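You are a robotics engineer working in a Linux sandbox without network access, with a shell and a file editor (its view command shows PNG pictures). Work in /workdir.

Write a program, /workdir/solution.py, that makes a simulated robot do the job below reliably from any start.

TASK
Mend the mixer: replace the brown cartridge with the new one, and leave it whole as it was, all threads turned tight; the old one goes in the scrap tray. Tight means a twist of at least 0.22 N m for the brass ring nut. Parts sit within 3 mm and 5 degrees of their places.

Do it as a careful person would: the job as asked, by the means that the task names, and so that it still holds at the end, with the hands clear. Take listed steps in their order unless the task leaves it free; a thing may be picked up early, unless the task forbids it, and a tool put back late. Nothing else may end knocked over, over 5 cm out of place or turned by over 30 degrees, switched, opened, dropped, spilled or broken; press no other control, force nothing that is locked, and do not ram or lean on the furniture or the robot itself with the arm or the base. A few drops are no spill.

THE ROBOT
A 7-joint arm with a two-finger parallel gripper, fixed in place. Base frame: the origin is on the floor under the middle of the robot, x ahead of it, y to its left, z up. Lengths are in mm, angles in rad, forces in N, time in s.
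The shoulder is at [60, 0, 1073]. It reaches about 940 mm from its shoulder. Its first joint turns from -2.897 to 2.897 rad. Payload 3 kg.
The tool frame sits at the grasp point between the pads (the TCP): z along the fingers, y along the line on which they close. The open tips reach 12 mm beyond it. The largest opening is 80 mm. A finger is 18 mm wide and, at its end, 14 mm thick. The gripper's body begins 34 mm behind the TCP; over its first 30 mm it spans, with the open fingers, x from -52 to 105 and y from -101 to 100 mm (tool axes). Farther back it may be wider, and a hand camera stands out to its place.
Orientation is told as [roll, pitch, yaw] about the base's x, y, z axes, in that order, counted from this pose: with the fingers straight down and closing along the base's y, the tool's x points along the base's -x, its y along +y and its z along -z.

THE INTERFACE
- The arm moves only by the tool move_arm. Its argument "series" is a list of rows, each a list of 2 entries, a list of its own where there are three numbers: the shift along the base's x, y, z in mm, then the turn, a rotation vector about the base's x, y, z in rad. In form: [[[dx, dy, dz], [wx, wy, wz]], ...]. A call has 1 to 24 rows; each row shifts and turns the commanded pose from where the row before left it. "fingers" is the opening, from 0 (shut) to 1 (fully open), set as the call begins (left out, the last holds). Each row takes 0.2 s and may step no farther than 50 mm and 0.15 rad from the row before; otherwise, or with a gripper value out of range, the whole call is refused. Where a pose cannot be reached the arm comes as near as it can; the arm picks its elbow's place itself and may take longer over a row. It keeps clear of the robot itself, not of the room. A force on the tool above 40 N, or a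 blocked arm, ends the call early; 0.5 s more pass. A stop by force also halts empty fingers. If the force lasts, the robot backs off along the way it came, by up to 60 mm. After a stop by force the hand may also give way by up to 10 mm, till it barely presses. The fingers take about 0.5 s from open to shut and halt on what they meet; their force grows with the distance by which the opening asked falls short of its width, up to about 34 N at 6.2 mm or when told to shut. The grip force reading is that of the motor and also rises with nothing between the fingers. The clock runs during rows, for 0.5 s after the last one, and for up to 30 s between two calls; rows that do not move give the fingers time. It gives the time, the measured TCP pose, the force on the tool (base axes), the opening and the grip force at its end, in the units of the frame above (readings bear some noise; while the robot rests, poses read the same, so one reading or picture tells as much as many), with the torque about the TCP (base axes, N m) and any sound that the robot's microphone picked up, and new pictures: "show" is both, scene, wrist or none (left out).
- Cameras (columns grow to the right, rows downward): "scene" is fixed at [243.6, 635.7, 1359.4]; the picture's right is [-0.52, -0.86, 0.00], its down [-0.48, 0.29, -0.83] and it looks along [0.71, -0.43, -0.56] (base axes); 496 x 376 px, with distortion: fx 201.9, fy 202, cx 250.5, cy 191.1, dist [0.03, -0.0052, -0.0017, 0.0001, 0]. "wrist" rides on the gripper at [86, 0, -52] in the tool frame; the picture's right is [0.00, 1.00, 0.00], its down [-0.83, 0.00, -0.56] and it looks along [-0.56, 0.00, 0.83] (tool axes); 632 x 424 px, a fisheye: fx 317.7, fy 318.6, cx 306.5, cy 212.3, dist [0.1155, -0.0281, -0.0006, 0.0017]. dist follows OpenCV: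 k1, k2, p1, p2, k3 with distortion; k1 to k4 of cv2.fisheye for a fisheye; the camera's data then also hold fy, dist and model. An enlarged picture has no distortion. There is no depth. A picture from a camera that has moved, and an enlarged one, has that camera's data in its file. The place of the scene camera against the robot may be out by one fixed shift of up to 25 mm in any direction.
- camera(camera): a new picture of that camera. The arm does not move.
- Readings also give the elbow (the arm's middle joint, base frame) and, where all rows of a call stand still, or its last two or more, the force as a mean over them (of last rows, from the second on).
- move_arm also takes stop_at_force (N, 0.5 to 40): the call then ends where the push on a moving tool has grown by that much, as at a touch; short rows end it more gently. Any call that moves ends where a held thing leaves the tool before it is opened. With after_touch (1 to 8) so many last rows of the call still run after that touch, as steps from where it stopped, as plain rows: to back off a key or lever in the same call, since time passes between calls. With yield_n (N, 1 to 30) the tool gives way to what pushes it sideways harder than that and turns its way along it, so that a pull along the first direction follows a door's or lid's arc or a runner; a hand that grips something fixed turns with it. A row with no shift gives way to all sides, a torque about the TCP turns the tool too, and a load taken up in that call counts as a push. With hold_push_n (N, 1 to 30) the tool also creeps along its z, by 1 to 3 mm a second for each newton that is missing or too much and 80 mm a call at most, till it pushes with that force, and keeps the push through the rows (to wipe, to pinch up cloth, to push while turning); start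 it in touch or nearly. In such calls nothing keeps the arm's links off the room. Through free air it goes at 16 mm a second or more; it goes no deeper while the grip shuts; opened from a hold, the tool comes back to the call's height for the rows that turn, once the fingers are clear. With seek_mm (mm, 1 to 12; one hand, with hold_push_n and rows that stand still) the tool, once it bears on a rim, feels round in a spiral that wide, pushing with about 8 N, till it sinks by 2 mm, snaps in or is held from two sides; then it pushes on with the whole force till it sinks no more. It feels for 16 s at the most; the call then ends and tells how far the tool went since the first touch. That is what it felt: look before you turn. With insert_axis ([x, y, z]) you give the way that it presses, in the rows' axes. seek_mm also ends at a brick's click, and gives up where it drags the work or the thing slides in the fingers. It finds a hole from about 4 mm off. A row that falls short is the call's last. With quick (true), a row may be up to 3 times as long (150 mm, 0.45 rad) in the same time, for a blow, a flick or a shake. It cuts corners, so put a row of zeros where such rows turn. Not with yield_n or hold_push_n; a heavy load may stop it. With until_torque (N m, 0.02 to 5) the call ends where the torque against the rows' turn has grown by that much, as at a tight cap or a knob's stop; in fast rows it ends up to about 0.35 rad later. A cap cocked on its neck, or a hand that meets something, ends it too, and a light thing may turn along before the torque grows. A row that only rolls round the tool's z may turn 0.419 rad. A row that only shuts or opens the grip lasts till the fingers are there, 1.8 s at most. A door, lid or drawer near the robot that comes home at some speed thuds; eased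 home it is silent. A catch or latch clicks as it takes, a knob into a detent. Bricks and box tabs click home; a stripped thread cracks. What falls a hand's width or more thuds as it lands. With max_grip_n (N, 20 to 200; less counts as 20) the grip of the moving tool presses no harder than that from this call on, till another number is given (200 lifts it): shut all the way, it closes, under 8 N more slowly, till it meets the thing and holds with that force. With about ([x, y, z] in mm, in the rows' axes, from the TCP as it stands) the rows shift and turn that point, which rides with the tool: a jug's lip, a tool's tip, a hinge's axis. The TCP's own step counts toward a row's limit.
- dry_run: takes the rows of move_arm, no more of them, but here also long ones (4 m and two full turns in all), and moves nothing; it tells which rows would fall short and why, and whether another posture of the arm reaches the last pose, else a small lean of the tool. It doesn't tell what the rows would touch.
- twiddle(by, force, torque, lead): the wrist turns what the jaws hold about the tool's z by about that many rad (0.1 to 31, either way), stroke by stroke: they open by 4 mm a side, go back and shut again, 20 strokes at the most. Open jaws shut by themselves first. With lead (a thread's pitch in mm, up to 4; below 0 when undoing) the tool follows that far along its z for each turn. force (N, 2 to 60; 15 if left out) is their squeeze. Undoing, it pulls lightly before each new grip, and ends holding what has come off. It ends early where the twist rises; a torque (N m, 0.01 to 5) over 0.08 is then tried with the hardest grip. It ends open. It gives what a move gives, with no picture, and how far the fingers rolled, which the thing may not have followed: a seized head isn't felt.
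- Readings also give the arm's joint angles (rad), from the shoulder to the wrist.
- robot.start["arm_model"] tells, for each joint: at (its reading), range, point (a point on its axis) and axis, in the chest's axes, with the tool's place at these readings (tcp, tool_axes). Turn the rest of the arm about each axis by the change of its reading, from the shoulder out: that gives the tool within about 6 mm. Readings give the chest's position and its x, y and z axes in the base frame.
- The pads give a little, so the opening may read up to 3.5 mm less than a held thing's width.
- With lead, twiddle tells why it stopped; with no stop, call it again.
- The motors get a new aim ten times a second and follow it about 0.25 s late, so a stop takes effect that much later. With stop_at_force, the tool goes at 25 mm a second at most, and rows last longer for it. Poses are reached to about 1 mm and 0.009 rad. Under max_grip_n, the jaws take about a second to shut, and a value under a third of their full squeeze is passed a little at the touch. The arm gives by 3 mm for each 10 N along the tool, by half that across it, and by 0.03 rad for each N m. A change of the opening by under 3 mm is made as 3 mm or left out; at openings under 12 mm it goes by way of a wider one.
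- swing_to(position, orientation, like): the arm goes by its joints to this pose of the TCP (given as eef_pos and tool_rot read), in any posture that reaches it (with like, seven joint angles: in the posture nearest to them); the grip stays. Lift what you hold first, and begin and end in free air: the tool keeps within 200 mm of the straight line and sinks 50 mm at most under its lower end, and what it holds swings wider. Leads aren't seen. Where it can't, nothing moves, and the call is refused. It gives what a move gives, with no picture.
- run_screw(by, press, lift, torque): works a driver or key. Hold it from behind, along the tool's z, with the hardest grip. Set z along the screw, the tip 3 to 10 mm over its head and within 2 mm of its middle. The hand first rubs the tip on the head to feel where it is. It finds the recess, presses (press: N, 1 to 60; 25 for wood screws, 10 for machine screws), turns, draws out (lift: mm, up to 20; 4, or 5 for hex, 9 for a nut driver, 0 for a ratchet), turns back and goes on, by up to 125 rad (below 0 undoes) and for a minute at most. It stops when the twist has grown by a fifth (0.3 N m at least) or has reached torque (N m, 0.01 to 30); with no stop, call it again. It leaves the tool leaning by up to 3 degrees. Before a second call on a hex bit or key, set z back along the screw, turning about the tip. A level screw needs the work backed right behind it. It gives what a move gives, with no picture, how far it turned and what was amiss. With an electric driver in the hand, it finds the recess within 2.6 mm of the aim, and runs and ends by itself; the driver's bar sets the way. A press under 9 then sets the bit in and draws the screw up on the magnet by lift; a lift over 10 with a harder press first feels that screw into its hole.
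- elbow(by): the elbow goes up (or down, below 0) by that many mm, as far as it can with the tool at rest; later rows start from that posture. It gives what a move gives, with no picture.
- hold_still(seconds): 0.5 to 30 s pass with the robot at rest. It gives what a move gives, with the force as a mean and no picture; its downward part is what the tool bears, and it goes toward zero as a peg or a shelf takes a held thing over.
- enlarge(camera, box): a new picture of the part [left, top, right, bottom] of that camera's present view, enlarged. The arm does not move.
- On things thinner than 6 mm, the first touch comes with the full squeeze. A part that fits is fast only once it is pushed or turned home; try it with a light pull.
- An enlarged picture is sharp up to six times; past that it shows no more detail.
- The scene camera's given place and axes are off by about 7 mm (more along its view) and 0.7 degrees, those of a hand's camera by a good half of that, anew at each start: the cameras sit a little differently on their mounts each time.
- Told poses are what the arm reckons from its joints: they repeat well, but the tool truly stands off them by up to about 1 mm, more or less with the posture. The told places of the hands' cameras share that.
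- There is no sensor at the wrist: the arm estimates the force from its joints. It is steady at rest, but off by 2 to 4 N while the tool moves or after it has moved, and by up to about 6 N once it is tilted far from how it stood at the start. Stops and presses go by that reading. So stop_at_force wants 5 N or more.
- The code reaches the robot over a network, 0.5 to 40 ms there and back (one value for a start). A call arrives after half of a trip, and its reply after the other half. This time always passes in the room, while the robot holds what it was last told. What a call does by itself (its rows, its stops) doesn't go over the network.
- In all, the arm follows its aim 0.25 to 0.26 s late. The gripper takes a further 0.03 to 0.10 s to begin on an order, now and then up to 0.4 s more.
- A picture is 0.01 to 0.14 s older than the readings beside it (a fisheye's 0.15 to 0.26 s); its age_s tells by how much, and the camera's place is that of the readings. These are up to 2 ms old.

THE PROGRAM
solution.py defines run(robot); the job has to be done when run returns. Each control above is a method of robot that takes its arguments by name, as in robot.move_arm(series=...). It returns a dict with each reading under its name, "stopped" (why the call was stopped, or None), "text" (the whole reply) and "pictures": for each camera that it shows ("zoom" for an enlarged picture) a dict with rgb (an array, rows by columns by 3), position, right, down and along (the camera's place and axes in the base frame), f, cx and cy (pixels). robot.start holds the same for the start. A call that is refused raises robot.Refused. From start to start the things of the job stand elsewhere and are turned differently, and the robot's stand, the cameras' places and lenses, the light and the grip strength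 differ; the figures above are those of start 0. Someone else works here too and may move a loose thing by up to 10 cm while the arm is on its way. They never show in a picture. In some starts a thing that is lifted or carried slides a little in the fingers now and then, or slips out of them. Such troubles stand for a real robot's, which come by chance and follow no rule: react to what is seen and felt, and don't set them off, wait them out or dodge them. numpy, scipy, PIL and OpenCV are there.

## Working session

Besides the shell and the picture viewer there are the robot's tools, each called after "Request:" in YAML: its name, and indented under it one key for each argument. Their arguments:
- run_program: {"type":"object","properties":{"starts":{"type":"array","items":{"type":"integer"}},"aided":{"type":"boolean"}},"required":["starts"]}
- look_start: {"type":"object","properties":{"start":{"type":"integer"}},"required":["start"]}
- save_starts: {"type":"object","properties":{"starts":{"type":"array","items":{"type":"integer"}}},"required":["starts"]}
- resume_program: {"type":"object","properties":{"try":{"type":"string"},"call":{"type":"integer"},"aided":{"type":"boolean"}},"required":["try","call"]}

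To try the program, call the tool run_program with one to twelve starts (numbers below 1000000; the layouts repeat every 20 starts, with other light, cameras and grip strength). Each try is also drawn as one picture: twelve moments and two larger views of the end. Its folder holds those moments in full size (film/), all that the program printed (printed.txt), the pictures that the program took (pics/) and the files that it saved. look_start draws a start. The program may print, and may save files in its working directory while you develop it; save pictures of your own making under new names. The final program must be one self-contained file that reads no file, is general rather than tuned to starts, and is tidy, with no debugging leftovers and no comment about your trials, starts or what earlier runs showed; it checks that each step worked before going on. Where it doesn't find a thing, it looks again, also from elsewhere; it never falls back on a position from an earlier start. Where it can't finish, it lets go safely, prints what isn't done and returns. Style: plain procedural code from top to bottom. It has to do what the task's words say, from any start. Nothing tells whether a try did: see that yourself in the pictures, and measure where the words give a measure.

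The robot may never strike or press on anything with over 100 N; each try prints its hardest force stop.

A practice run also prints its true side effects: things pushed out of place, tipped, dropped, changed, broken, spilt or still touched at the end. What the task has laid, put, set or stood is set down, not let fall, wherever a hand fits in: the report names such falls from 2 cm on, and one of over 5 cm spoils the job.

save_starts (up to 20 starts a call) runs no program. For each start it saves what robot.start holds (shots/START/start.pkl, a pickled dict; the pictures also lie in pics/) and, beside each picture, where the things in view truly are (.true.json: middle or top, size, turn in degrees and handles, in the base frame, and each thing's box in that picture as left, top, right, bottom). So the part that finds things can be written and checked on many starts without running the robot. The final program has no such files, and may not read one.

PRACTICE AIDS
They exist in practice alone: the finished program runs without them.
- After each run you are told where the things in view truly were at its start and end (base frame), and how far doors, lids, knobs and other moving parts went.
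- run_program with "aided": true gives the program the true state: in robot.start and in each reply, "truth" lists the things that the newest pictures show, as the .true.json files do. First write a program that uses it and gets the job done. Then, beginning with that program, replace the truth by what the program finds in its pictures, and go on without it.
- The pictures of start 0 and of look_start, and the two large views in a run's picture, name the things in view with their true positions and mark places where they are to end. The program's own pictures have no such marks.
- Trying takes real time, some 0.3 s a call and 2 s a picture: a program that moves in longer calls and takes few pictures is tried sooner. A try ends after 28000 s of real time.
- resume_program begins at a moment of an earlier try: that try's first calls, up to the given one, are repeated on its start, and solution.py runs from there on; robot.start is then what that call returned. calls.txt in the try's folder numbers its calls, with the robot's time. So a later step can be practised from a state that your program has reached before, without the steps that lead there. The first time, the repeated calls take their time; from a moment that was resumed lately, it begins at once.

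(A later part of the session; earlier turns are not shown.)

```bash
cd /workdir && cat $(ls src/*.py | head -3)
```

```text
"""Mend the mixer: take it apart, swap the cartridge, and put it together again.

Lengths are in mm and angles in rad. A pose is a 4 x 4 matrix. A part's frame lies in the
middle of its underside with z up and x towards the back of the mixer, so the cartridge's key
points along +x and the lever's handle along -x. The hand's frame lies at the TCP; with the
fingers down its z points up, and the camera looks along its x, the heading.
"""
from itertools import product
from types import SimpleNamespace

import cv2
import numpy as np
from scipy import ndimage
from scipy.optimize import least_squares, minimize
from scipy.spatial import KDTree
from scipy.spatial.transform import Rotation

# profile: the turned outline as (radius, height); rims: its corners that show as edges, and
# inner_rims: those that show once it has fallen; lobes: number and relative depth of the flutes;
# bars, boxes, dots: what is not round; symmetry: how often in a turn it is the same, 0 if round;
# seat: the underside above the bench when fitted; slack: how far above that it rests unpressed;
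# grip, width: the TCP above the underside and the opening that holds it there;
# waists: such pairs for a leaning hand, the best first; falls: the (roll, pitch) at which it can lie;
# steady: the tilt from which it drops back upright.
UPSIDE_DOWN, ON_ITS_SIDE = (np.pi, 0), (np.pi / 2, 0)
CARTRIDGE = dict(
    profile=[(0, 0), (17.2, 0.6), (17.2, 5.6), (17.6, 5.6), (17.5, 30.4), (17.0, 31.4), (12.5, 31.4),
             (12.5, 46.0), (11.55, 47.1), (0, 47.1)],
    rims=[1, 3, 4, 5, 7, 8], inner_rims=[], symmetry=1,
    boxes=[((-4.8, -4.8, 47), (4.8, 4.8, 68.5)), ((17.4, -2.9, 1.5), (20, 2.9, 25.5))],
    seat=58, slack=16, grip=60, width=9.9, waists=[(24, 35.5), (62, 12), (72, 12)],
    falls=[ON_ITS_SIDE], steady=0.25)
PARTS = {
    "lever": dict(
        profile=[(0, 0), (20.2, 0), (20.5, 20.0), (20.4, 24.0), (12.0, 26.3), (0, 27.0)],
        rims=[1, 3], inner_rims=[], symmetry=1, colour="chrome", dots=[(0, 5, 27.2), (0, -5, 27.2)],
        bars=[((-24, 10, 23.2), (-73, 10, 29.0)), ((-24, -10, 23.2), (-73, -10, 29.0)),
              ((-76.5, -8, 30.0), (-76.5, 8, 30.0))], boxes=[((-45, -11, 17), (-20, 11, 24))],
        seat=108, slack=4, grip=20, width=40.5, waists=[(15, 40.5), (6, 40.5), (-1.5, 40.5), (26, 40.5)],
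        falls=[(np.pi, 0.04), (np.pi / 2, -0.14), (-np.pi / 2, -0.14), (0, -0.41)], steady=0.7),
    "dome": dict(
        profile=[(24.5, 0.4), (26.3, 0.4), (26.55, 20.3), (20.4, 31.85), (17.8, 31.85), (24.5, 18.0)],
        rims=[1, 2, 3, 4], inner_rims=[0, 5], symmetry=0, colour="chrome",
        seat=74, slack=4, grip=19, width=51.3, waists=[(17, 51.3), (25, 51.3)],
        falls=[UPSIDE_DOWN, ON_ITS_SIDE, (2.06, 0)], steady=0.7),
    "ring": dict(
        profile=[(13.3, 0.5), (16.6, 0.5), (16.6, 10.1), (13.3, 10.6)],
        rims=[1, 2, 3], inner_rims=[0], lobes=(16, 0.025), symmetry=16, colour="red",
        seat=92, slack=2, grip=14, width=32.7, waists=[(13, 32.7)], falls=[ON_ITS_SIDE], steady=0.7),
    "nut": dict(
        profile=[(20.8, 0.7), (23.8, 0.7), (24.0, 16.0), (23.5, 16.7), (12.95, 16.7), (12.95, 13.5),
                 (20.8, 13.5)],
        rims=[1, 2, 3, 4], inner_rims=[0, 5], symmetry=0, colour="brass",
        seat=76, slack=7, grip=17.5, width=47.3, waists=[(16, 47.3), (23, 47.3)],
        falls=[UPSIDE_DOWN, ON_ITS_SIDE], steady=0.7),
    "old cartridge": dict(CARTRIDGE, colour="brown"),
    "new cartridge": dict(CARTRIDGE, colour="blue"),
}
COVERS = ["lever", "dome", "ring", "nut"]
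# The red and the blue dot on the lever and the four screws of the plate, in the mixer's frame.
LANDMARKS = np.array([(0, 5, 135.2), (0, -5, 135.2), (34, 50, 6), (34, -50, 6), (-34, 50, 6), (-34, -50, 6)])
# The mixer without its parts: the round body, the plate and the spout.
PLATE = (45, 60, 7)
MIXER = dict(profile=[(25, 7), (25, 76), (20, 84)], boxes=[((-45, -60, 0), PLATE), ((-108, -14, 25), (-20, 14, 57))])
TRAY_HEIGHT, TRAY_FLOOR = 26, 4
LEAFLET_SLOPE = 0.65
THREAD_PITCH = 1.5
TIGHT = 0.5          # N m, with a margin over the 0.22 asked for
STROKE = 1.2         # the hand turns the nut from this far to one side to as far to the other
TRAVEL = 165         # height of the TCP above the bench at which hand and load clear everything
PLAY = 22            # the fingers open this much wider than what they take
LEANS = (-0.61, 0.91)   # between these the hand's body stays above its fingertips
CELL = 4             # of the bench's map
TRIES = 10


# ---------------------------------------------------------------- geometry

def pose(position, yaw=0.0, pitch=0.0, roll=0.0):
    result = np.eye(4)
    result[:3, :3] = Rotation.from_euler("xyz", [roll, pitch, yaw]).as_matrix()
    result[:3, 3] = position
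    return result


def raised(frame, height):
    return pose([0, 0, height]) @ frame


def drawn_back(hand, distance):
    return hand @ pose([0, 0, distance])


def yaw_of(frame):
    return np.arctan2(frame[1, 0], frame[0, 0])


def levelled(frame):
    return pose(frame[:3, 3], yaw_of(frame))


def is_upright(frame):
    return frame[2, 2] > np.cos(0.1)


def wrap(angle, period=2 * np.pi):
    return (angle + period / 2) % period - period / 2


def transform(frame, points):
    return np.asarray(points, float) @ frame[:3, :3].T + frame[:3, 3]


def relative(frame, other):
    return np.linalg.inv(frame) @ other


def span(reach, step):
    return np.arange(-reach, reach + step / 2, step)


# ---------------------------------------------------------------- moving the arm

def hand_pose(reading):
    return pose(reading["eef_pos"], *reading["tool_rot"][::-1])


def reach_to(job, frame):
    """Level distance and bearing of a pose from the shoulder."""
    x, y = frame[:2, 3] - job.shoulder[:2]
    return np.hypot(x, y), np.arctan2(y, x)


def wrist_turn(job, hand):
    """The heading against the arm's bearing, counted so that the last joint's stop lies at both ends."""
    return wrap(yaw_of(hand) - reach_to(job, hand)[1] - 0.78) + 0.78


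def rows_between(job, start, target, step, turn):
    """The rows that take the hand straight from pose to pose by steps and turns of at most that size."""
    ends = []
    for hand in (start, target):
        roll, pitch, _ = Rotation.from_matrix(hand[:3, :3]).as_euler("xyz")
        ends.append(np.r_[hand[:3, 3], reach_to(job, hand)[1] + wrist_turn(job, hand), pitch, roll])
    change = ends[1] - ends[0]
    count = int(np.ceil(max(np.linalg.norm(change[:3]) / step, np.linalg.norm(change[3:]) / turn) - 1e-6))
    path = [pose(point[:3], *point[3:]) for point in np.linspace(*ends, count + 1)]
    return [[(b[:3, 3] - a[:3, 3]).tolist(), Rotation.from_matrix(b[:3, :3] @ a[:3, :3].T).as_rotvec().tolist()]
            for a, b in zip(path, path[1:])]


def can_reach(job, hand):
    level = levelled(hand)
    rows = rows_between(job, job.aim, level, 100, 0.5) + rows_between(job, level, hand, 100, 0.5)
    return "would fall short" not in job.robot.dry_run(series=rows)


def move(job, target, step=45.0, turn=0.13, still=0, **options):
    """Take the hand straight to a pose and rest there for so many rows; tell whether it got there."""
    rows = rows_between(job, job.aim, target, step, turn)
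    rows += [[[0, 0, 0], [0, 0, 0]]] * max(still, 1 - len(rows))
    for first in range(0, len(rows), 24):
        job.reading = job.robot.move_arm(series=rows[first:first + 24], **options)
        job.heard += job.reading["text"].partition("heard:")[2].split("\n")[0]
        if job.reading["stopped"] or "out of reach" in job.reading["text"]:
            job.aim = hand_pose(job.reading)
            if "left the tool" in (job.reading["stopped"] or ""):
                job.slipped_at = job.aim
            return False
    job.aim = target
    return True


def settle(job, target, **options):
    """Move through free air, come to rest, and go on from where the hand truly stands."""
    arrived = move(job, target, still=2, **options)
    job.aim = hand_pose(job.reading)
    return arrived and np.linalg.norm(job.aim[:3, 3] - target[:3, 3]) < 5


def open_to(job, opening):
    move(job, job.aim, still=2, fingers=opening / 80)


def holds(job):
    return abs(job.reading["opening"] - job.width) < 2.8 and job.reading["gripper_force"] > 10


def rise(job, **options):
    """Go straight up to the travelling height."""
    height = job.mixer[2, 3] + TRAVEL - job.aim[2, 3]
    return height < 5 or move(job, raised(job.aim, height), step=20, **options)


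def travel(job, hand, height=TRAVEL, **options):
    """Go over the top of everything, with the fingers down on the way, to stand above a pose of the hand."""
    rise(job)
    above = raised(hand, job.mixer[2, 3] + height - hand[2, 3])
    for end in (job.aim, above):
        if end[2, 2] < np.cos(0.25):
            move(job, levelled(end), step=35)
    return settle(job, above, step=35, **options)


# ---------------------------------------------------------------- pictures

def camera_pose(picture):
    frame = np.eye(4)
    frame[:3] = np.transpose([picture["right"], picture["down"], picture["along"], picture["position"]])
    return frame


def fisheye_bend(picture, angle):
    return angle * np.polyval([*picture["dist"][::-1], 1], angle ** 2)


def project(picture, points):
    """Pixels of base-frame points in a picture, and their depth along its view."""
    frame = picture["frame"]
    local = (np.asarray(points, float) - frame[:3, 3]) @ frame[:3, :3]
    depth = local[..., 2]
    if picture.get("model") == "fisheye":
        across = np.hypot(local[..., 0], local[..., 1]) + 1e-9
        flat = local[..., :2] * (fisheye_bend(picture, np.minimum(np.arctan2(across, depth), 1.5)) / across)[..., None]
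    else:
        flat = local[..., :2] / np.maximum(depth, 1)[..., None]
    return flat * [picture["f"], picture.get("fy", picture["f"])] + [picture["cx"], picture["cy"]], depth


def ray(picture, pixel):
    """The base-frame direction in which a pixel looks."""
    flat = (pixel - [picture["cx"], picture["cy"]]) / [picture["f"], picture.get("fy", picture["f"])]
    if picture.get("model") == "fisheye":
        angles, bent = np.linspace(0, 1.5, 500), np.linalg.norm(flat) + 1e-9
        flat *= np.tan(np.interp(bent, fisheye_bend(picture, angles), angles)) / bent
    return picture["frame"][:3, :3] @ np.r_[flat, 1] / np.linalg.norm(np.r_[flat, 1])


def point_at_level(picture, pixel, level):
    eye, direction = picture["frame"][:3, 3], ray(picture, pixel)
    return eye + direction * (level - eye[2]) / direction[2]


def look(job, point=None, radius=None):
    """A picture of the hand camera: its whole view, or enlarged to that radius about a point."""
    if point is None:
        picture = job.robot.camera(camera="wrist")["pictures"]["wrist"]
    else:
        view = dict(job.lens, frame=hand_pose(job.reading) @ job.camera_in_hand @ job.mount)
        size = np.array(view["rgb"].shape[1::-1])
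        half = int(np.clip(radius * view["f"] / np.linalg.norm(point - view["frame"][:3, 3]), 20, size.min() / 2))
        middle = np.clip(project(view, point)[0], half, size - half).astype(int)
        picture = job.robot.enlarge(camera="wrist", box=np.r_[middle - half, middle + half].tolist())["pictures"]["zoom"]
    return dict(picture, frame=camera_pose(picture) @ job.mount, hand=hand_pose(job.reading))


def sample(image, pixels):
    """The image's values at an array of pixels with two leading axes; 0 outside it."""
    return cv2.remap(image, pixels.astype(np.float32), None, cv2.INTER_LINEAR)


def colour_mask(job, picture, colour):
    """1 where the picture has that colour, else 0."""
    image = cv2.GaussianBlur(picture["rgb"].astype(np.float32), (0, 0), 1.0) * job.white_balance
    r, g, b = np.moveaxis(image / (image.sum(2, keepdims=True) + 30), 2, 0)
    return {"blue": b - r > 0.075,
            "red": r - g > 0.16,
            "green": g - np.maximum(r, b) > 0.07,
            "brass": (g - b > 0.11) & (r > g - 0.01) & (r - g < 0.16),
            "brown": (r - b > 0.04) & (r > g) & (r - g < 0.16) & (g - b < 0.16),
            "chrome": (abs(r - b) < 0.13) & (abs(r - g) < 0.08)}[colour].astype(np.uint8)


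def blobs(mask, least):
    """The (column, row) pairs of each patch of a mask that has at least so many."""
    labels = ndimage.label(mask)[0]
    found = [np.argwhere(labels[rows, columns] == label)[:, ::-1] + [columns.start, rows.start]
             for label, (rows, columns) in enumerate(ndimage.find_objects(labels), 1)]
    return [patch for patch in found if len(patch) >= least]
```

```bash
cd /workdir && cat src/30_fit.py src/40_survey.py
```

```text
# ---------------------------------------------------------------- fitting a part's edges to a picture

def box_bars(low, high):
    """The twelve edges of a box."""
    corners = np.array([[(low, high)[index >> axis & 1][axis] for axis in range(3)] for index in range(8)], float)
    return [(corners[index], corners[index | bit]) for index in range(8) for bit in (1, 2, 4) if not index & bit]


def straight_edges(part):
    return part.get("bars", []) + [bar for box in part.get("boxes", []) for bar in box_bars(*box)]


def middle_of(part):
    return np.array([0, 0, max(height for _, height in part["profile"]) / 2])


def is_hidden(part, points, eye):
    """Which points of a part the part itself hides from the eye (both in its frame)."""
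    solid = np.zeros((600, 300), np.uint8)
    cv2.fillPoly(solid, [np.round(np.array(part["profile"]) * 10 + [0, 20]).astype(np.int32)], 1)
    solid = cv2.erode(solid, np.ones((3, 3), np.uint8))
    sight = eye - points
    sight /= np.linalg.norm(sight, axis=1)[:, None]
    path = points[:, None] + sight[:, None] * np.r_[0.3, 0.6, np.arange(1, 70)][:, None]
    count, depth = part.get("lobes", (0, 0))
    radius = np.hypot(path[..., 0], path[..., 1])
    radius /= 1 - depth * np.cos(count * np.arctan2(path[..., 1], path[..., 0]))
    inside = sample(solid, np.stack([radius * 10, path[..., 2] * 10 + 20], -1)) > 0
    for low, high in part.get("boxes", []):
        inside |= np.all((path > low) & (path < high), axis=-1)
    return inside.any(axis=1)


def visible_edges(part, eye):
    """Points on the edges that the eye sees of a part, and a point a step along from each."""
    count, depth = part.get("lobes", (0, 0))
    curves, bars = [], straight_edges(part)
    for radius, height in np.array(part["profile"])[part["rims"]]:
        angles = np.linspace(0, 2 * np.pi, int(radius * 6), endpoint=False) + [[0], [0.01]]
        radii = radius * (1 - depth * np.cos(count * angles))
        curves.append(np.stack([radii * np.cos(angles), radii * np.sin(angles), 0 * angles + height], -1))
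    for middle in part.get("dots", []):
        angles = np.linspace(0, 2 * np.pi, 50, endpoint=False) + [[0], [0.01]]
        curves.append(middle + 2.5 * np.stack([np.cos(angles), np.sin(angles), 0 * angles], -1))
    for (r0, z0), (r1, z1) in zip(part["profile"], part["profile"][1:]):
        if z1 - z0 > 3 and abs(r1 - r0) < 1 and np.hypot(*eye[:2]) > r0 + 5 and not count:
            for angle in np.arctan2(eye[1], eye[0]) + np.array([-1, 1]) * np.arccos(r0 / np.hypot(*eye[:2])):
                c, s = np.cos(angle), np.sin(angle)
                bars.append(((r0 * c, r0 * s, z0 + 1), (r1 * c, r1 * s, z1 - 1)))
    for start, end in np.array(bars, float).reshape(-1, 2, 3):
        steps = np.linspace(0.08, 0.92, int(np.linalg.norm(end - start))) + [[0], [0.01]]
        curves.append(start + steps[..., None] * (end - start))
    edges = np.concatenate(curves, axis=1)
    return edges[:, ~is_hidden(part, edges[0], eye)]


def edge_lines(picture):
    """The picture's edges as thin lines; each pixel holds twice its edge's angle as a vector."""
    image = cv2.GaussianBlur(np.sqrt(picture["rgb"].astype(np.float32)), (0, 0), 1.2)
    dx, dy = cv2.Sobel(image, -1, 1, 0), cv2.Sobel(image, -1, 0, 1)
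    xx, xy, yy = (dx * dx).sum(2), (dx * dy).sum(2), (dy * dy).sum(2)
    angle = 0.5 * np.arctan2(2 * xy, xx - yy)
    strength = np.sqrt(np.hypot(xx - yy, 2 * xy))
    strength /= np.median(strength) + 0.05
    scaled = np.minimum(strength, 300) * 100
    thin = cv2.Canny((scaled * np.cos(angle)).astype(np.int16), (scaled * np.sin(angle)).astype(np.int16),
                     200, 350, L2gradient=True) > 0
    weight = thin * strength / (strength + 3)
    return np.stack([weight * np.cos(2 * angle), weight * np.sin(2 * angle)], -1).astype(np.float32)


def blurred_lines(picture, lines, place, blur):
    """The lines widened by so many mm at the distance of a place."""
    sigma = max(blur * picture["f"] / project(picture, place[:3, 3])[1], 1.0)
    return cv2.GaussianBlur(lines, (0, 0), sigma) * sigma * 2.5


def edge_match(picture, field, edges, poses):
    """For each pose, how well the edges fall on like-directed lines of the picture (0 to 1)."""
    pixels = project(picture, edges[:, None] @ poses[:, :3, :3].transpose(0, 2, 1) + poses[:, None, :3, 3])[0]
    du, dv = np.moveaxis(pixels[1] - pixels[0], -1, 0)
    found = sample(field, pixels[0])
    agreement = (found[..., 0] * (dv * dv - du * du) - found[..., 1] * 2 * du * dv) / (du * du + dv * dv + 1e-12)
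    return np.clip(agreement, -0.2, 1.1).mean(axis=1)


def grid(x=(0,), y=(0,), z=(0,), roll=(0,), pitch=(0,), yaw=(0,)):
    return np.stack(np.meshgrid(x, y, z, roll, pitch, yaw), -1).reshape(-1, 6).astype(float)


def fit_part(picture, part, guess, search, spread):
    """The pose near the guess at which the part's edges match the picture best, and the match.

    A change of pose is a shift along and a turn about level axes at the part's middle, headed
    as the guess is. `search` lists the changes to begin from; `spread` tells how freely each of
    the six may vary, 0 for not at all.
    """
    spread = np.array(spread, float)
    free = spread > 0
    unit = np.array([1, 1, 1, 0.04, 0.04, 0.04])
    lines = edge_lines(picture)
    pivot = pose(transform(guess, middle_of(part)), yaw_of(guess))

    def poses_for(changes):
        moves = np.tile(np.eye(4), (len(changes), 1, 1))
        moves[:, :3, :3] = Rotation.from_euler("XYZ", changes[:, 3:]).as_matrix()
        moves[:, :3, 3] = changes[:, :3]
        return pivot @ moves @ relative(pivot, guess)

    def edges_for(change):
        return visible_edges(part, relative(poses_for(change[None])[0], picture["frame"])[:3, 3])

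    def climb(change, field, blur):
        edges = edges_for(change)

        def loss(x):
            changes = np.tile(change, (1 + 2 * len(x), 1))
            changes[:, free] += (x + np.vstack([0 * x, np.eye(len(x)), -np.eye(len(x))]) / 5) * unit[free] * blur
            value = (0.1 * np.log1p((changes[:, free] / spread[free]) ** 2).sum(1)
                     - 10 * edge_match(picture, field, edges, poses_for(changes)))
            return value[0], (value[1:1 + len(x)] - value[1 + len(x):]) * 2.5

        best = minimize(loss, np.zeros(free.sum()), jac=True, method="BFGS", options=dict(maxiter=25, gtol=0.01))
        moved = change.copy()
        moved[free] += best.x * unit[free] * blur
        return best.fun, moved

    field, matches = blurred_lines(picture, lines, guess, 0.8), np.zeros(len(search))
    for yaw in np.unique(search[:, 5]):
        edges, indices = edges_for(np.r_[0, 0, 0, 0, 0, yaw])[:, ::3], np.flatnonzero(search[:, 5] == yaw)
        for batch in np.array_split(indices, len(indices) // 1000 + 1):
            matches[batch] = edge_match(picture, field, edges, poses_for(search[batch]))
    starts = []
    for change in search[np.argsort(-matches)[:400]]:
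        if len(starts) < 8 and all(np.linalg.norm((change - other) / unit) > 2.2 for other in starts):
            starts.append(change)
    for blur, keep in ((0.5, 5), (0.25, 3), (0.13, 1)):
        field = blurred_lines(picture, lines, guess, blur)
        climbed = sorted((climb(change, field, blur) for change in starts), key=lambda result: result[0])
        starts = [change for _, change in climbed[:keep]]
    best = poses_for(np.array(starts))
    return best[0], edge_match(picture, blurred_lines(picture, lines, guess, 0.25), edges_for(starts[0]), best)[0]


def colour_share(job, picture, part, place):
    """How much of the part's outer surface, put at that place, shows the part's colour."""
    outline = np.array([corner for corner in part["profile"] if corner[0] > 0])
    rings = (outline[1:] + outline[:-1]) / 2
    angles = np.linspace(0, 2 * np.pi, 40, endpoint=False)
    points = np.array([(radius * np.cos(a), radius * np.sin(a), height) for radius, height in rings for a in angles])
    seen = points[~is_hidden(part, points, relative(place, picture["frame"])[:3, 3])]
    return sample(colour_mask(job, picture, part["colour"]), project(picture, transform(place, seen))[0][None]).mean()


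# ---------------------------------------------------------------- finding the mixer

def white_balance(picture):
    """Gains that make the picture's darkest fifth, which is bench and finger pads, a plain grey."""
    pixels = cv2.blur(picture["rgb"].astype(np.float32), (3, 3)).reshape(-1, 3)
    grey = np.median(pixels[pixels.sum(1) <= np.percentile(pixels.sum(1), 20)], axis=0)
    return grey.mean() / grey


def blue_points(job, picture):
    """A point about an arm's length away in the direction of each blue patch, the largest patch first."""
    mask = cv2.morphologyEx(colour_mask(job, picture, "blue"), cv2.MORPH_CLOSE, np.ones((35, 35), np.uint8))
    patches = sorted(blobs(mask, 150), key=len, reverse=True)
    return [picture["frame"][:3, 3] + 480 * ray(picture, patch.mean(0)) for patch in patches]


def mixers_from_dots(job, picture):
    """Rough poses of the mixer: one for each red dot with a blue one beside it, as far off as their spacing says."""
    eye = picture["frame"][:3, 3]
    reds, blues = ([patch for patch in blobs(colour_mask(job, picture, colour), 12) if len(patch) < 900]
                   for colour in ("red", "blue"))
    for red in reds:
        for blue in blues:
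            left, right = (point_at_level(picture, patch.mean(0), eye[2] - 1) - eye for patch in (red, blue))
            drop = 2 * LANDMARKS[0, 1] / (np.linalg.norm(left - right) + 1e-9)
            if 100 < drop < 500 and 0.3 < len(red) / len(blue) < 3.3:
                yield pose(eye + drop * (left + right) / 2 - [0, 0, LANDMARKS[0, 2]],
                           np.arctan2(right[0] - left[0], left[1] - right[1]))


def landmark_sightings(job, picture, mixer, tolerance):
    """The dots and screws that the picture shows about where they are expected: (picture, point, pixel)."""
    blue = colour_mask(job, picture, "blue")
    screws = blobs(ndimage.binary_fill_holes(blue) > blue, 15)
    patches = [blobs(colour_mask(job, picture, "red"), 15), blobs(blue, 15)] + [screws] * 4
    sightings = []
    for point, pixel, depth, found in zip(LANDMARKS, *project(picture, transform(mixer, LANDMARKS)), patches):
        scale = depth / picture["f"]
        middles = [patch.mean(0) for patch in found if 3.5 < np.ptp(patch, axis=0).max() * scale < 11
                   and len(patch) > 0.6 * np.prod(np.ptp(patch, axis=0) + 1)]
        sightings += [(picture, point, middle) for middle in middles if np.linalg.norm(middle - pixel) * scale < tolerance]
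    return sightings


def adjust(sightings, mixer):
    """The mixer's pose and the camera's seat on its mount that explain the sightings, and the miss in mm."""
    def misses(x):
        place, mount, result = mixer @ pose(x[:3], x[3]), pose(x[4:7], *x[7:]), []
        for picture, point, pixel in sightings:
            expected, depth = project(dict(picture, frame=camera_pose(picture) @ mount), transform(place, point))
            result.append((expected - pixel) * depth / picture["f"])
        return np.r_[np.ravel(result), 0.2 * x[4:] / [5, 5, 10, 0.01, 0.01, 0.01]]

    x = least_squares(misses, np.zeros(10), x_scale="jac").x
    x = least_squares(misses, x, x_scale="jac", loss="cauchy", f_scale=0.4).x
    return mixer @ pose(x[:3], x[3]), pose(x[4:7], *x[7:]), np.median(abs(misses(x)[:-6]))


def measure_mixer(job, mixer, sightings):
    """Follow up a first sighting from several sides; if it holds, note the mixer's pose and the camera's seat."""
    mixer, mount, miss = adjust(sightings, mixer)
    overhead = pose([-60, 0, min(job.aim[2, 3] - mixer[2, 3], 330)])
    for view in (overhead, pose([0, 0, 210], roll=0.35), pose([0, 0, 185], -1.3), pose([0, 0, 185], pitch=0.35),
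                 pose([-40, 0, 185], pitch=-0.3), pose([0, 0, 185], roll=-0.35), pose([0, 0, 185], 1.3), pose([0, 0, 175])):
        if miss > 0.8 or not 300 < reach_to(job, mixer)[0] < 850:
            return False
        settle(job, mixer @ view)
        picture = look(job, transform(mixer, [0, 0, 75]), 90)
        seen = landmark_sightings(job, dict(picture, frame=camera_pose(picture) @ mount), mixer, 15)
        if view is overhead and len(seen) < 4:
            return False
        sightings += seen
        mixer, mount, miss = adjust(sightings, mixer)
    job.mixer, job.mount = mixer, mount
    return True


def find_mixer(job):
    """Look round from shoulder height until the mixer is found and measured."""
    job.white_balance = white_balance(job.lens)
    hints = [reach_to(job, pose(point))[1] for point in blue_points(job, job.lens)[:1]]
    for bearing in hints + [0.0, 0.5, 1.0, 1.5, 0.75, 0.25, -0.25, -0.75, -1.5, -1.0, -0.5]:
        station = pose(job.shoulder, bearing) @ pose([380, 0, -15])
        settle(job, station, fingers=1.0)
        for point in blue_points(job, look(job))[:3]:
            settle(job, station)
            picture = look(job, point + [0, 0, 70], 150)
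            for mixer in mixers_from_dots(job, picture):
                sightings = landmark_sightings(job, picture, mixer, 25)
                if len(sightings) >= 4 and measure_mixer(job, mixer, sightings):
                    return
    raise RuntimeError("the mixer was not found")


# ---------------------------------------------------------------- the bench and what stands on it

def map_points(job, height):
    """The base-frame points of the map's cells, at a height above the bench."""
    x, y = np.meshgrid(span(400, CELL), span(640, CELL))
    return transform(job.mixer, np.stack([x, y, 0 * x + height], -1))


def from_above(job, picture, image, height):
    """An image of that picture laid on the map as if all in it were at one height; 0 where the hand hides it."""
    points = map_points(job, height)
    pixels, depth = project(picture, points)
    eye, local = relative(picture["hand"], picture["frame"])[:3, 3], transform(np.linalg.inv(picture["hand"]), points)
    sight = local - eye
    _, y, z = np.moveaxis(eye + sight * ((-10 - eye[0]) / np.maximum(sight[..., 0], 1e-3))[..., None], -1, 0)
    hidden = (depth < 1) | (z > 25) | (z > -28) & (abs(y) < 110) & (abs(y) > job.reading["opening"] / 2 - 8)
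    return sample(image, np.where(hidden[..., None], -9, pixels))


def lookout(job, point, height, side=0):
    """Look at a point on the bench from in front of it and a height above, or from farther to one side."""
    back = 0.45 * height - 30
    hand = pose(point, yaw_of(job.mixer)) @ pose([-back, side, 0])
    distance, bearing = reach_to(job, hand)
    hand[:2, 3] -= max(distance - 690, 0) * np.array([np.cos(bearing), np.sin(bearing)])
    travel(job, hand, height)
    return look(job)


def bare_bench(picture):
    """1 where the picture shows bare bench: its largest stretch that is even and not much brighter than its middle."""
    image = np.log(cv2.GaussianBlur(picture["rgb"].astype(np.float32), (0, 0), 1.5).mean(2) + 10)
    slope = np.hypot(*np.gradient(image))
    even = slope < 0.01 + 2 * np.median(slope)
    for _ in range(2):
        columns, rows = max(blobs(ndimage.binary_opening(even, iterations=2), 1), key=len).T
        even &= image < np.median(image[rows, columns]) + 0.3
    bench = np.zeros(image.shape, np.uint8)
    bench[rows, columns] = 1
    return bench


def map_bench(job):
    """Find the bare bench, the tray, the new cartridge and the leaflet, from three sides of the mixer."""
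    pictures = [lookout(job, transform(job.mixer, [-60, 0, 0]), 300, side) for side in (220, 0, -220)]
    job.bare = np.max([from_above(job, picture, bare_bench(picture), 0) for picture in pictures], axis=0)
    front = int(np.median(job.bare.argmax(axis=1)))
    job.bare[:, :front] = 0
    job.table = cv2.fillConvexPoly(0 * job.bare, cv2.convexHull(cv2.findNonZero(job.bare)), 1)
    trays = [tray for tray in (tray_in(job, picture) for picture in pictures[::-1]) if tray]
    job.tray = trays[0] if trays else find_tray(job)
    guesses = [guess for picture in pictures for guess in part_candidates(job, picture, "new cartridge")]
    job.places["new cartridge"] = guesses[0] if guesses else None
    locate(job, "new cartridge")
    covered = ndimage.binary_opening(job.table > job.bare, np.ones((17, 17)))
    points = map_points(job, 0)[covered > ndimage.binary_erosion(covered)]
    points = points[distances(points[:, :2], obstacles(job)[:, :2]) > 35]
    job.leaflet = np.vstack([points + job.mixer[:3, :3] @ [LEAFLET_SLOPE, 0, 1] * height
                             for height in range(10, 270, 25)])


def tray_in(job, picture):
    """The tray's pose and half its length and width, if the picture shows the whole of it."""
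    green = colour_mask(job, picture, "green")
    footprint = from_above(job, picture, green, 0) & from_above(job, picture, green, TRAY_HEIGHT) & job.table
    for patch in blobs(ndimage.binary_closing(footprint, iterations=2), 300):
        middle, size, degrees = cv2.minAreaRect(map_points(job, 0)[patch[:, 1], patch[:, 0], :2].astype(np.float32))
        if 95 < min(size) < 125 and 115 < max(size) < 145:
            return pose([*middle, job.mixer[2, 3]], np.radians(degrees)), np.array(size) / 2 + 2
    return None


def find_tray(job):
    """Look for the tray where it last stood, then all over the bench."""
    point = (job.tray[0] if job.tray else job.mixer)[:3, 3]
    for height, side in ((TRAVEL + 15, 0), (260, 0), (280, -150), (280, 150), (300, -350), (300, 350)):
        tray = tray_in(job, lookout(job, point, height, side))
        if tray:
            return tray
    raise RuntimeError("the scrap tray was not found")
```

```bash
cd /workdir && cat src/50_locate.py
```

```text
# ---------------------------------------------------------------- finding the parts

def is_on_mixer(job, place):
    x, y, z = relative(job.mixer, place)[:3, 3]
    return np.hypot(x, y) < 15 and z > 30


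def is_in_tray(job, place):
    tray, half = job.tray
    return np.all(abs(relative(tray, place)[:2, 3]) < half - 10)


def part_candidates(job, picture, name):
    """Places on the bench where the picture shows something like the part, the likeliest first."""
    part = PARTS[name]
    mask = colour_mask(job, picture, part["colour"])
    if part["colour"] == "chrome":
        grey = cv2.cvtColor(picture["rgb"], cv2.COLOR_RGB2GRAY)
        mask &= cv2.blur(grey, (3, 3)) > 1.3 * cv2.medianBlur(grey, 91)
    height = middle_of(part)[2]
    mask = from_above(job, picture, mask, height) & ndimage.binary_erosion(job.table, iterations=3)
    points = map_points(job, 0)
    others = obstacles(job, but=name, with_tray=False)
    middles = [points[patch[:, 1], patch[:, 0]].mean(0) for patch in blobs(ndimage.binary_closing(mask), 10) if len(patch) < 350]
    last = (job.mixer if job.places.get(name) is None else job.places[name])[:3, 3]
    middles.sort(key=lambda middle: np.linalg.norm(middle - last) + 300 * (distances(middle[None, :2], others[:, :2])[0] < 18))
    return [pose(middle, yaw_of(job.mixer)) for middle in middles if reach_to(job, pose(middle))[0] < 900]


def resting(part, roll, pitch):
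    """The part's pose when it lies at that roll and pitch with its middle above the origin."""
    turned = pose([0, 0, 0], 0, pitch, roll)
    lowest = transform(turned, surface_points(part))[:, 2].min()
    return pose([*-transform(turned, middle_of(part))[:2], -lowest]) @ turned


def ways_to_lie(job, name, guess, reach):
    """For each way in which the part can rest about the guess: its shape, a pose, and the changes to try."""
    part = dict(PARTS[name], boxes=[])
    all_round = span(np.pi, 0.1)
    yaws = {"ring": span(np.pi / 16, np.pi / 32), "lever": all_round}.get(name, [0])
    if is_on_mixer(job, guess):
        if "cartridge" in name:
            part = dict(part, profile=[(0, 26), (17.5, 26)] + part["profile"][4:], rims=[2, 3, 5, 6])
        yaws = span(0.1, 0.1) if name == "lever" else yaws
        yield part, job.homes[name], grid(span(5, 1), span(5, 1), np.arange(-1, 33), yaw=yaws), [0.3, 0.3, 20, 0.01, 0.01]
        return
    middle = transform(guess, middle_of(part))
    on_plate = np.all(abs(relative(job.mixer, pose(middle))[:2, 3]) < PLATE[:2])
    height = PLATE[2] if on_plate else TRAY_FLOOR if is_in_tray(job, pose(middle)) else 0
    floor = pose([*middle[:2], job.mixer[2, 3] + height], yaw_of(guess))
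    for fall in [None] + part["falls"]:
        turns = yaws if fall in (None, UPSIDE_DOWN) else all_round
        shifts = span(reach, 1 if len(turns) * reach < 700 else 2)
        shape = dict(part, rims=part["rims"] + part["inner_rims"]) if fall else part
        yield shape, floor @ resting(part, *fall) if fall else floor, grid(shifts, shifts, yaw=turns), [50, 50, 0, 0, 0]


def inspect(job, name, guess, rough=False):
    """The part's pose if an enlarged picture shows it about the guess, else None."""
    reach = (44 if name == "lever" else 25) if rough else 15 if is_on_mixer(job, guess) else 10
    picture = look(job, transform(guess, middle_of(PARTS[name])), reach + (65 if name == "lever" else 35))
    fits = []
    for shape, start, search, spread in ways_to_lie(job, name, guess, reach):
        turning = [10 * search[:, 5].any()]
        fits.append((*fit_part(picture, shape, start, search, spread + turning), shape, turning))
        if fits[-1][1] > 0.6:
            break
    else:
        askew = grid(span(6, 2), span(6, 2), span(8, 4), span(0.4, 0.1), span(0.4, 0.1))
        for place, _, shape, turning in fits.copy():
            place, match = fit_part(picture, shape, place, askew, [9, 9, 9, 0.3, 0.3] + turning)
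            fits.append((place, match - 0.08, shape, turning))
    place, match, shape, _ = max(fits, key=lambda fit: fit[1])
    least = job.homes[name] if is_on_mixer(job, guess) else job.mixer
    sunk = least[2, 3] - transform(place, surface_points(PARTS[name]))[:, 2].min()
    if match < 0.36 or sunk > 3 or colour_share(job, picture, shape, place) < 0.3:
        return None
    return place


def inspect_from_above(job, name, guess, rough=False):
    """Inspect a place from a side on which the mixer does not hide it; a fallen part must show alike from another."""
    x, y, _ = relative(job.mixer, guess)[:3, 3]
    heading = yaw_of(job.mixer)
    if np.hypot(x, y) < 100 and not is_on_mixer(job, guess):
        heading += np.clip(np.arctan2(-y, -x), -1.5, 1.5)
    travel(job, within_reach(job, pose(guess[:3, 3], heading)), fingers=1.0)
    place = inspect(job, name, guess, rough)
    if place is None or is_upright(place):
        return place
    for turn in (1.1, -1.1):
        travel(job, within_reach(job, pose(place[:3, 3], heading + turn)))
        again = inspect(job, name, guess if is_on_mixer(job, guess) else place)
        if again is None:
            continue
        change, middle = relative(place, again), middle_of(PARTS[name])
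        if is_upright(again) or change[2, 2] > 0.97 and np.linalg.norm(transform(change, middle) - middle) < 6:
            return again
    return None


def likely_places(job, name):
    """Where a lost part may be: what shows of its colour near its last place and all over the bench, then by the mixer."""
    last = job.mixer if job.places[name] is None else job.places[name]
    for point, height, side in ((last, 260, 0), (job.mixer, 280, 160), (job.mixer, 280, -160),
                                (job.mixer, 300, 380), (job.mixer, 300, -380)):
        yield from part_candidates(job, lookout(job, point[:3, 3], height, side), name)[:3]
    around = [job.mixer @ pose([0, 0, 0], turn) @ pose([58, 0, 0]) for turn in span(2.6, 0.74)]
    yield from sorted(around, key=lambda guess: np.linalg.norm(guess[:2, 3] - last[:2, 3]))


def search_for(job, name):
    tried = []
    for guess in likely_places(job, name):
        if all(np.linalg.norm(guess[:2, 3] - other[:2, 3]) > 12 for other in tried):
            tried.append(guess)
            place = inspect_from_above(job, name, guess, rough=True)
            if place is not None:
                return place
    return None


def locate(job, name):
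    """Look where the part was last, search for it if it is gone, and note where it is."""
    open_to(job, 80)
    slipped = job.slipped_at is not None
    if slipped:
        below = pose([*job.slipped_at[:2, 3], job.mixer[2, 3]], yaw_of(job.slipped_at))
        job.places[name] = job.homes[name] if is_on_mixer(job, job.slipped_at) else below
        job.slipped_at = None
    place = None if job.places[name] is None else inspect_from_above(job, name, job.places[name], slipped)
    if place is None:
        place = search_for(job, name)
    if place is None and (name != "new cartridge" or job.bore_is_free):
        place = inspect_from_above(job, name, job.homes[name])
    if place is None:
        raise RuntimeError(f"the {name} was not found")
    job.places[name] = place
    return place


def find_key(job, place):
    """The standing cartridge's pose with its true yaw, from how key and stem show from three sides."""
    yaws = span(np.pi, 0.02)[:-1]
    scores = np.zeros(len(yaws))
    key_and_stem = dict(CARTRIDGE, rims=[])
    for side in (-1.2, 0, 1.2):
        travel(job, within_reach(job, pose(place[:3, 3], reach_to(job, place)[1] + side) @ pose([-30, 0, 0])))
        picture = look(job, transform(place, [0, 0, 30]), 42)
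        place = fit_part(picture, dict(CARTRIDGE, boxes=[]), place, grid(span(2, 1), span(2, 1)), [5, 5, 0, 0, 0, 0])[0]
        field = blurred_lines(picture, edge_lines(picture), place, 0.4)
        for index, yaw in enumerate(yaws):
            turned = pose(place[:3, 3], yaw)
            edges = visible_edges(key_and_stem, relative(turned, picture["frame"])[:3, 3])
            scores[index] += (edge_match(picture, field, edges, turned[None])[0] - 0.15) * edges.shape[1]
    return pose(place[:3, 3], yaws[scores.argmax()])


def pose_in_hand(job, name, yaw):
    """How the held part, gripped at that yaw against the hand, sits in it now."""
    part = PARTS[name]
    nominal = pose([0, 0, -part["grip"]])
    hand = hand_pose(job.reading)
    picture = look(job, transform(hand @ nominal, middle_of(part)), 50)
    yaws = yaw + {"ring": span(np.pi / 16, np.pi / 32), "lever": span(0.1, 0.05)}.get(name, np.zeros(1))
    search = grid(x=span(8, 1), z=span(8, 1), pitch=span(0.24, 0.06), yaw=yaws)
    spread = [3, 0.5, 3, 0.01, 0.04, 10 if name in ("ring", "lever") else 0]
    place, match = fit_part(picture, dict(part, boxes=[]), hand @ nominal, search, spread)
    return relative(hand, place) if match > 0.25 else nominal @ pose([0, 0, 0], yaw)


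# ---------------------------------------------------------------- keeping clear

def distances(points, others):
    """For each point, how far the nearest of the others is."""
    return KDTree(others).query(points)[0]


def along_bars(bars):
    return np.vstack([np.linspace(start, end, int(np.linalg.norm(np.subtract(end, start)) / 8) + 2)
                      for start, end in bars])


def surface_points(part):
    outline = along_bars(zip(part["profile"], part["profile"][1:]))
    angles = np.linspace(0, 2 * np.pi, 16, endpoint=False)
    points = np.array([(radius * np.cos(a), radius * np.sin(a), height) for radius, height in outline for a in angles])
    return np.vstack([points, along_bars(straight_edges(part))]) if straight_edges(part) else points


def points_of(job, name):
    return transform(job.places[name], surface_points(PARTS[name]))


def obstacles(job, but=None, with_tray=True):
    """Points on everything known to stand on the bench, but for one part."""
    groups = [job.leaflet, transform(job.mixer, surface_points(MIXER))]
    groups += [points_of(job, name) for name, place in job.places.items() if name != but and place is not None]
    if with_tray:
        tray, half = job.tray
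        groups.append(transform(tray, along_bars(box_bars([*-half, 0], [*half, TRAY_HEIGHT]))))
    return np.vstack(groups)


def clearance(hand, opening, points):
    """How far the fingers and the body of the opened hand stay from the points; below 0 they strike one."""
    local = transform(np.linalg.inv(hand), points)
    local[:, 1] = abs(local[:, 1])
    boxes = ((-10, opening / 2, -12), (10, opening / 2 + 16, 34)), ((-105, -101, 34), (52, 101, 300))
    gaps = np.array([np.maximum(low - local, local - high) for low, high in boxes])
    return (np.linalg.norm(gaps.clip(0), axis=2) + gaps.max(axis=2).clip(None, 0)).min()


def within_reach(job, hand):
    """The pose drawn back towards the robot where it lies too far out."""
    distance, bearing = reach_to(job, hand)
    return pose(-max(distance - 740, 0) * np.array([np.cos(bearing), np.sin(bearing), 0])) @ hand


def room_for(job, hand, opening, others):
    """The clearance of a grip; none beyond the wrist's range or where the same grip has missed before."""
    missed = any(np.linalg.norm(relative(hand, other)[:3, 3]) < 6 and abs(relative(hand, other)[1, 1]) > 0.93
                 for other in job.missed_grips)
    return clearance(hand, opening, others) if -1.95 < wrist_turn(job, hand) < 3.5 and not missed else -99


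def choose_grip(job, name, place):
    """The hand's pose for taking an upright part, clear of all else and little turned; None if it is hemmed in."""
    part, others = PARTS[name], obstacles(job, but=name)
    if is_on_mixer(job, place):
        return raised(levelled(place), part["grip"])
    if "cartridge" in name:
        turns = np.pi / 2 * np.array([0, -1, 1] if name == "new cartridge" else [0, -1, 1, 2])
    else:
        turns = span(0.7, 0.1) if name == "lever" else span(np.pi, np.pi / 16)
    hands = [levelled(place) @ pose([0, 0, part["grip"]], turn) for turn in turns]
    rooms = [room_for(job, hand, part["width"] + PLAY, others) for hand in hands]
    merits = [min(room, 15) - 3 * abs(yaw_of(relative(job.mixer, hand))) - 99 * (room < 3)
              for hand, room in zip(hands, rooms)]
    return hands[np.argmax(merits)] if max(rooms) >= 3 else None


def righting_lean(part, held):
    """The hand's lean at which the held part comes nearest to upright and will rest so, and its tilt then."""
    slant = np.arctan2(held[0, 2], held[2, 2])
    for goal in (0, np.pi / 2, -np.pi / 2, np.pi):
        lean = np.clip(wrap(goal - slant), *LEANS)
        if abs(wrap(lean + slant - goal)) < (0.1 if goal else part["steady"]):
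            break
    return lean, abs(wrap(lean + slant))


def fingertip_depth(lean):
    return 12 * np.cos(lean) + 9 * abs(np.sin(lean))


def choose_leaning_grip(job, name):
    """A free pose of the hand, and the width there, at which the part can be turned far towards upright; or None."""
    part, place, others = PARTS[name], job.places[name], obstacles(job, but=name)
    own = points_of(job, name)
    headings = [turn for turn in span(np.pi, np.pi / 32) if abs([-np.sin(turn), np.cos(turn), 0] @ place[:3, 2]) < 0.06]
    if name == "lever" and place[2, 2] < -0.7:
        headings = yaw_of(place) + np.array([-np.pi / 2, np.pi / 2])
    choices = []
    for (rank, (height, width)), heading, lean in product(enumerate(part["waists"]), headings, np.linspace(*LEANS, 11)):
        hand = pose(transform(place, [0, 0, height]), heading, lean)
        hand[2, 3] = max(hand[2, 3], own[:, 2].min() + fingertip_depth(lean) + 2)
        room = room_for(job, hand, width + PLAY / 2, others) if clearance(hand, width + PLAY / 2, own) > 1 else 0
        if room > 1:
            tilt = righting_lean(part, relative(hand, place))[1]
            cost = 4 * tilt + rank + abs(lean) + 0.3 * abs(wrist_turn(job, hand)) - 0.7 * min(room, 6)
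            choices.append((cost, hand, width))
    for _, hand, width in sorted(choices, key=lambda choice: choice[0])[:40]:
        if can_reach(job, hand):
            return hand, width
    return None


def choose_drag(job, name):
    """A pose of the shut hand on top of a hemmed-in part, and the shift that draws the part into the open."""
    own, others = points_of(job, name), obstacles(job, but=name)
    top = np.r_[transform(job.places[name], middle_of(PARTS[name]))[:2], own[:, 2].max()]
    nearest_other = KDTree(np.vstack([others, map_points(job, 0)[job.table == 0]]))
    shifts = [60 * np.array([np.cos(turn), np.sin(turn), 0]) for turn in span(np.pi, np.pi / 8)]
    shifts.sort(key=lambda shift: -sum(nearest_other.query(own + k * shift)[0].min() for k in np.linspace(0.2, 1.4, 7)))
    hands = [pose(top + [0, 0, fingertip_depth(lean)], heading, lean)
             for lean in (0, -0.3, 0.3, -0.6, 0.6, 0.9) for heading in span(np.pi, np.pi / 8)]
    for shift, hand in product(shifts[:8], hands):
        if all(room_for(job, pose(k * shift) @ raised(hand, -3), 0, others) > 1 for k in (0, 0.5, 1)):
            if can_reach(job, hand):
                return hand, shift
    raise RuntimeError(f"the {name} lies where the hand cannot get at it")


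def choose_spot(job, name, leans=()):
    """A place on the bench near the mixer and off the edge, with room for the part and the hand, also at those leans."""
    part, others, cells = PARTS[name], obstacles(job, but=name), map_points(job, 0)
    outline = surface_points(part)[::5]
    to_edge = ndimage.distance_transform_edt(np.pad(job.table, 1))[1:-1, 1:-1] * CELL
    nearest_other = KDTree(np.vstack([others, cells[job.bare == 0]])[:, :2])
    costs = np.linalg.norm(cells - job.mixer[:3, 3], axis=2) + (6 if leans else 2) * np.maximum(125 - to_edge, 0)
    points = cells[::4, ::4].reshape(-1, 3)[np.argsort(costs[::4, ::4], axis=None)]
    for margin in (1.0, 0.6, 0.3):
        for point in points:
            spot = pose(point, yaw_of(job.mixer))
            distance, bearing = reach_to(job, spot)
            if not 330 < distance < 780 - 60 * margin:
                continue
            if nearest_other.query(transform(spot, outline)[:, :2])[0].min() < 45 * margin:
                continue
            hands = [raised(spot, part["grip"])] + [raised(pose(point, bearing + np.pi / 2, lean), 20) for lean in leans]
            if all(clearance(hand, part["width"] + PLAY, others) > 15 * margin for hand in hands):
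                return spot
    raise RuntimeError(f"there is no room on the bench for the {name}")


def choose_tray_spot(job, held):
    """The pose in the tray for the held cartridge: in its middle, or nearer and leaning if that is out of reach."""
    tray, half = job.tray
    others = obstacles(job, but="old cartridge")
    bearing = reach_to(job, tray)[1]
    towards = -np.array([np.cos(bearing), np.sin(bearing), 0])
    farthest = np.min((half - 30) / (abs(towards @ tray[:3, :2]) + 1e-6))
    for inwards, lean in ((0, 0), (1, 0), (1, 0.1), (1, 0.2), (1, 0.3), (1, 0.45)):
        point = tray[:3, 3] + towards * farthest * inwards + [0, 0, TRAY_FLOOR + 17 * lean]
        hands = [pose(point, bearing, -lean) @ pose([0, 0, 0], turn) @ pose(-held[:3, 3]) for turn in (0, 0.5, -0.5, 1, -1)]
        hand = max(hands, key=lambda hand: min(clearance(hand, CARTRIDGE["width"] + PLAY, others), 12))
        if reach_to(job, hand @ pose([0, 0, 210]))[0] < 775:
            break
    return hand @ held
```

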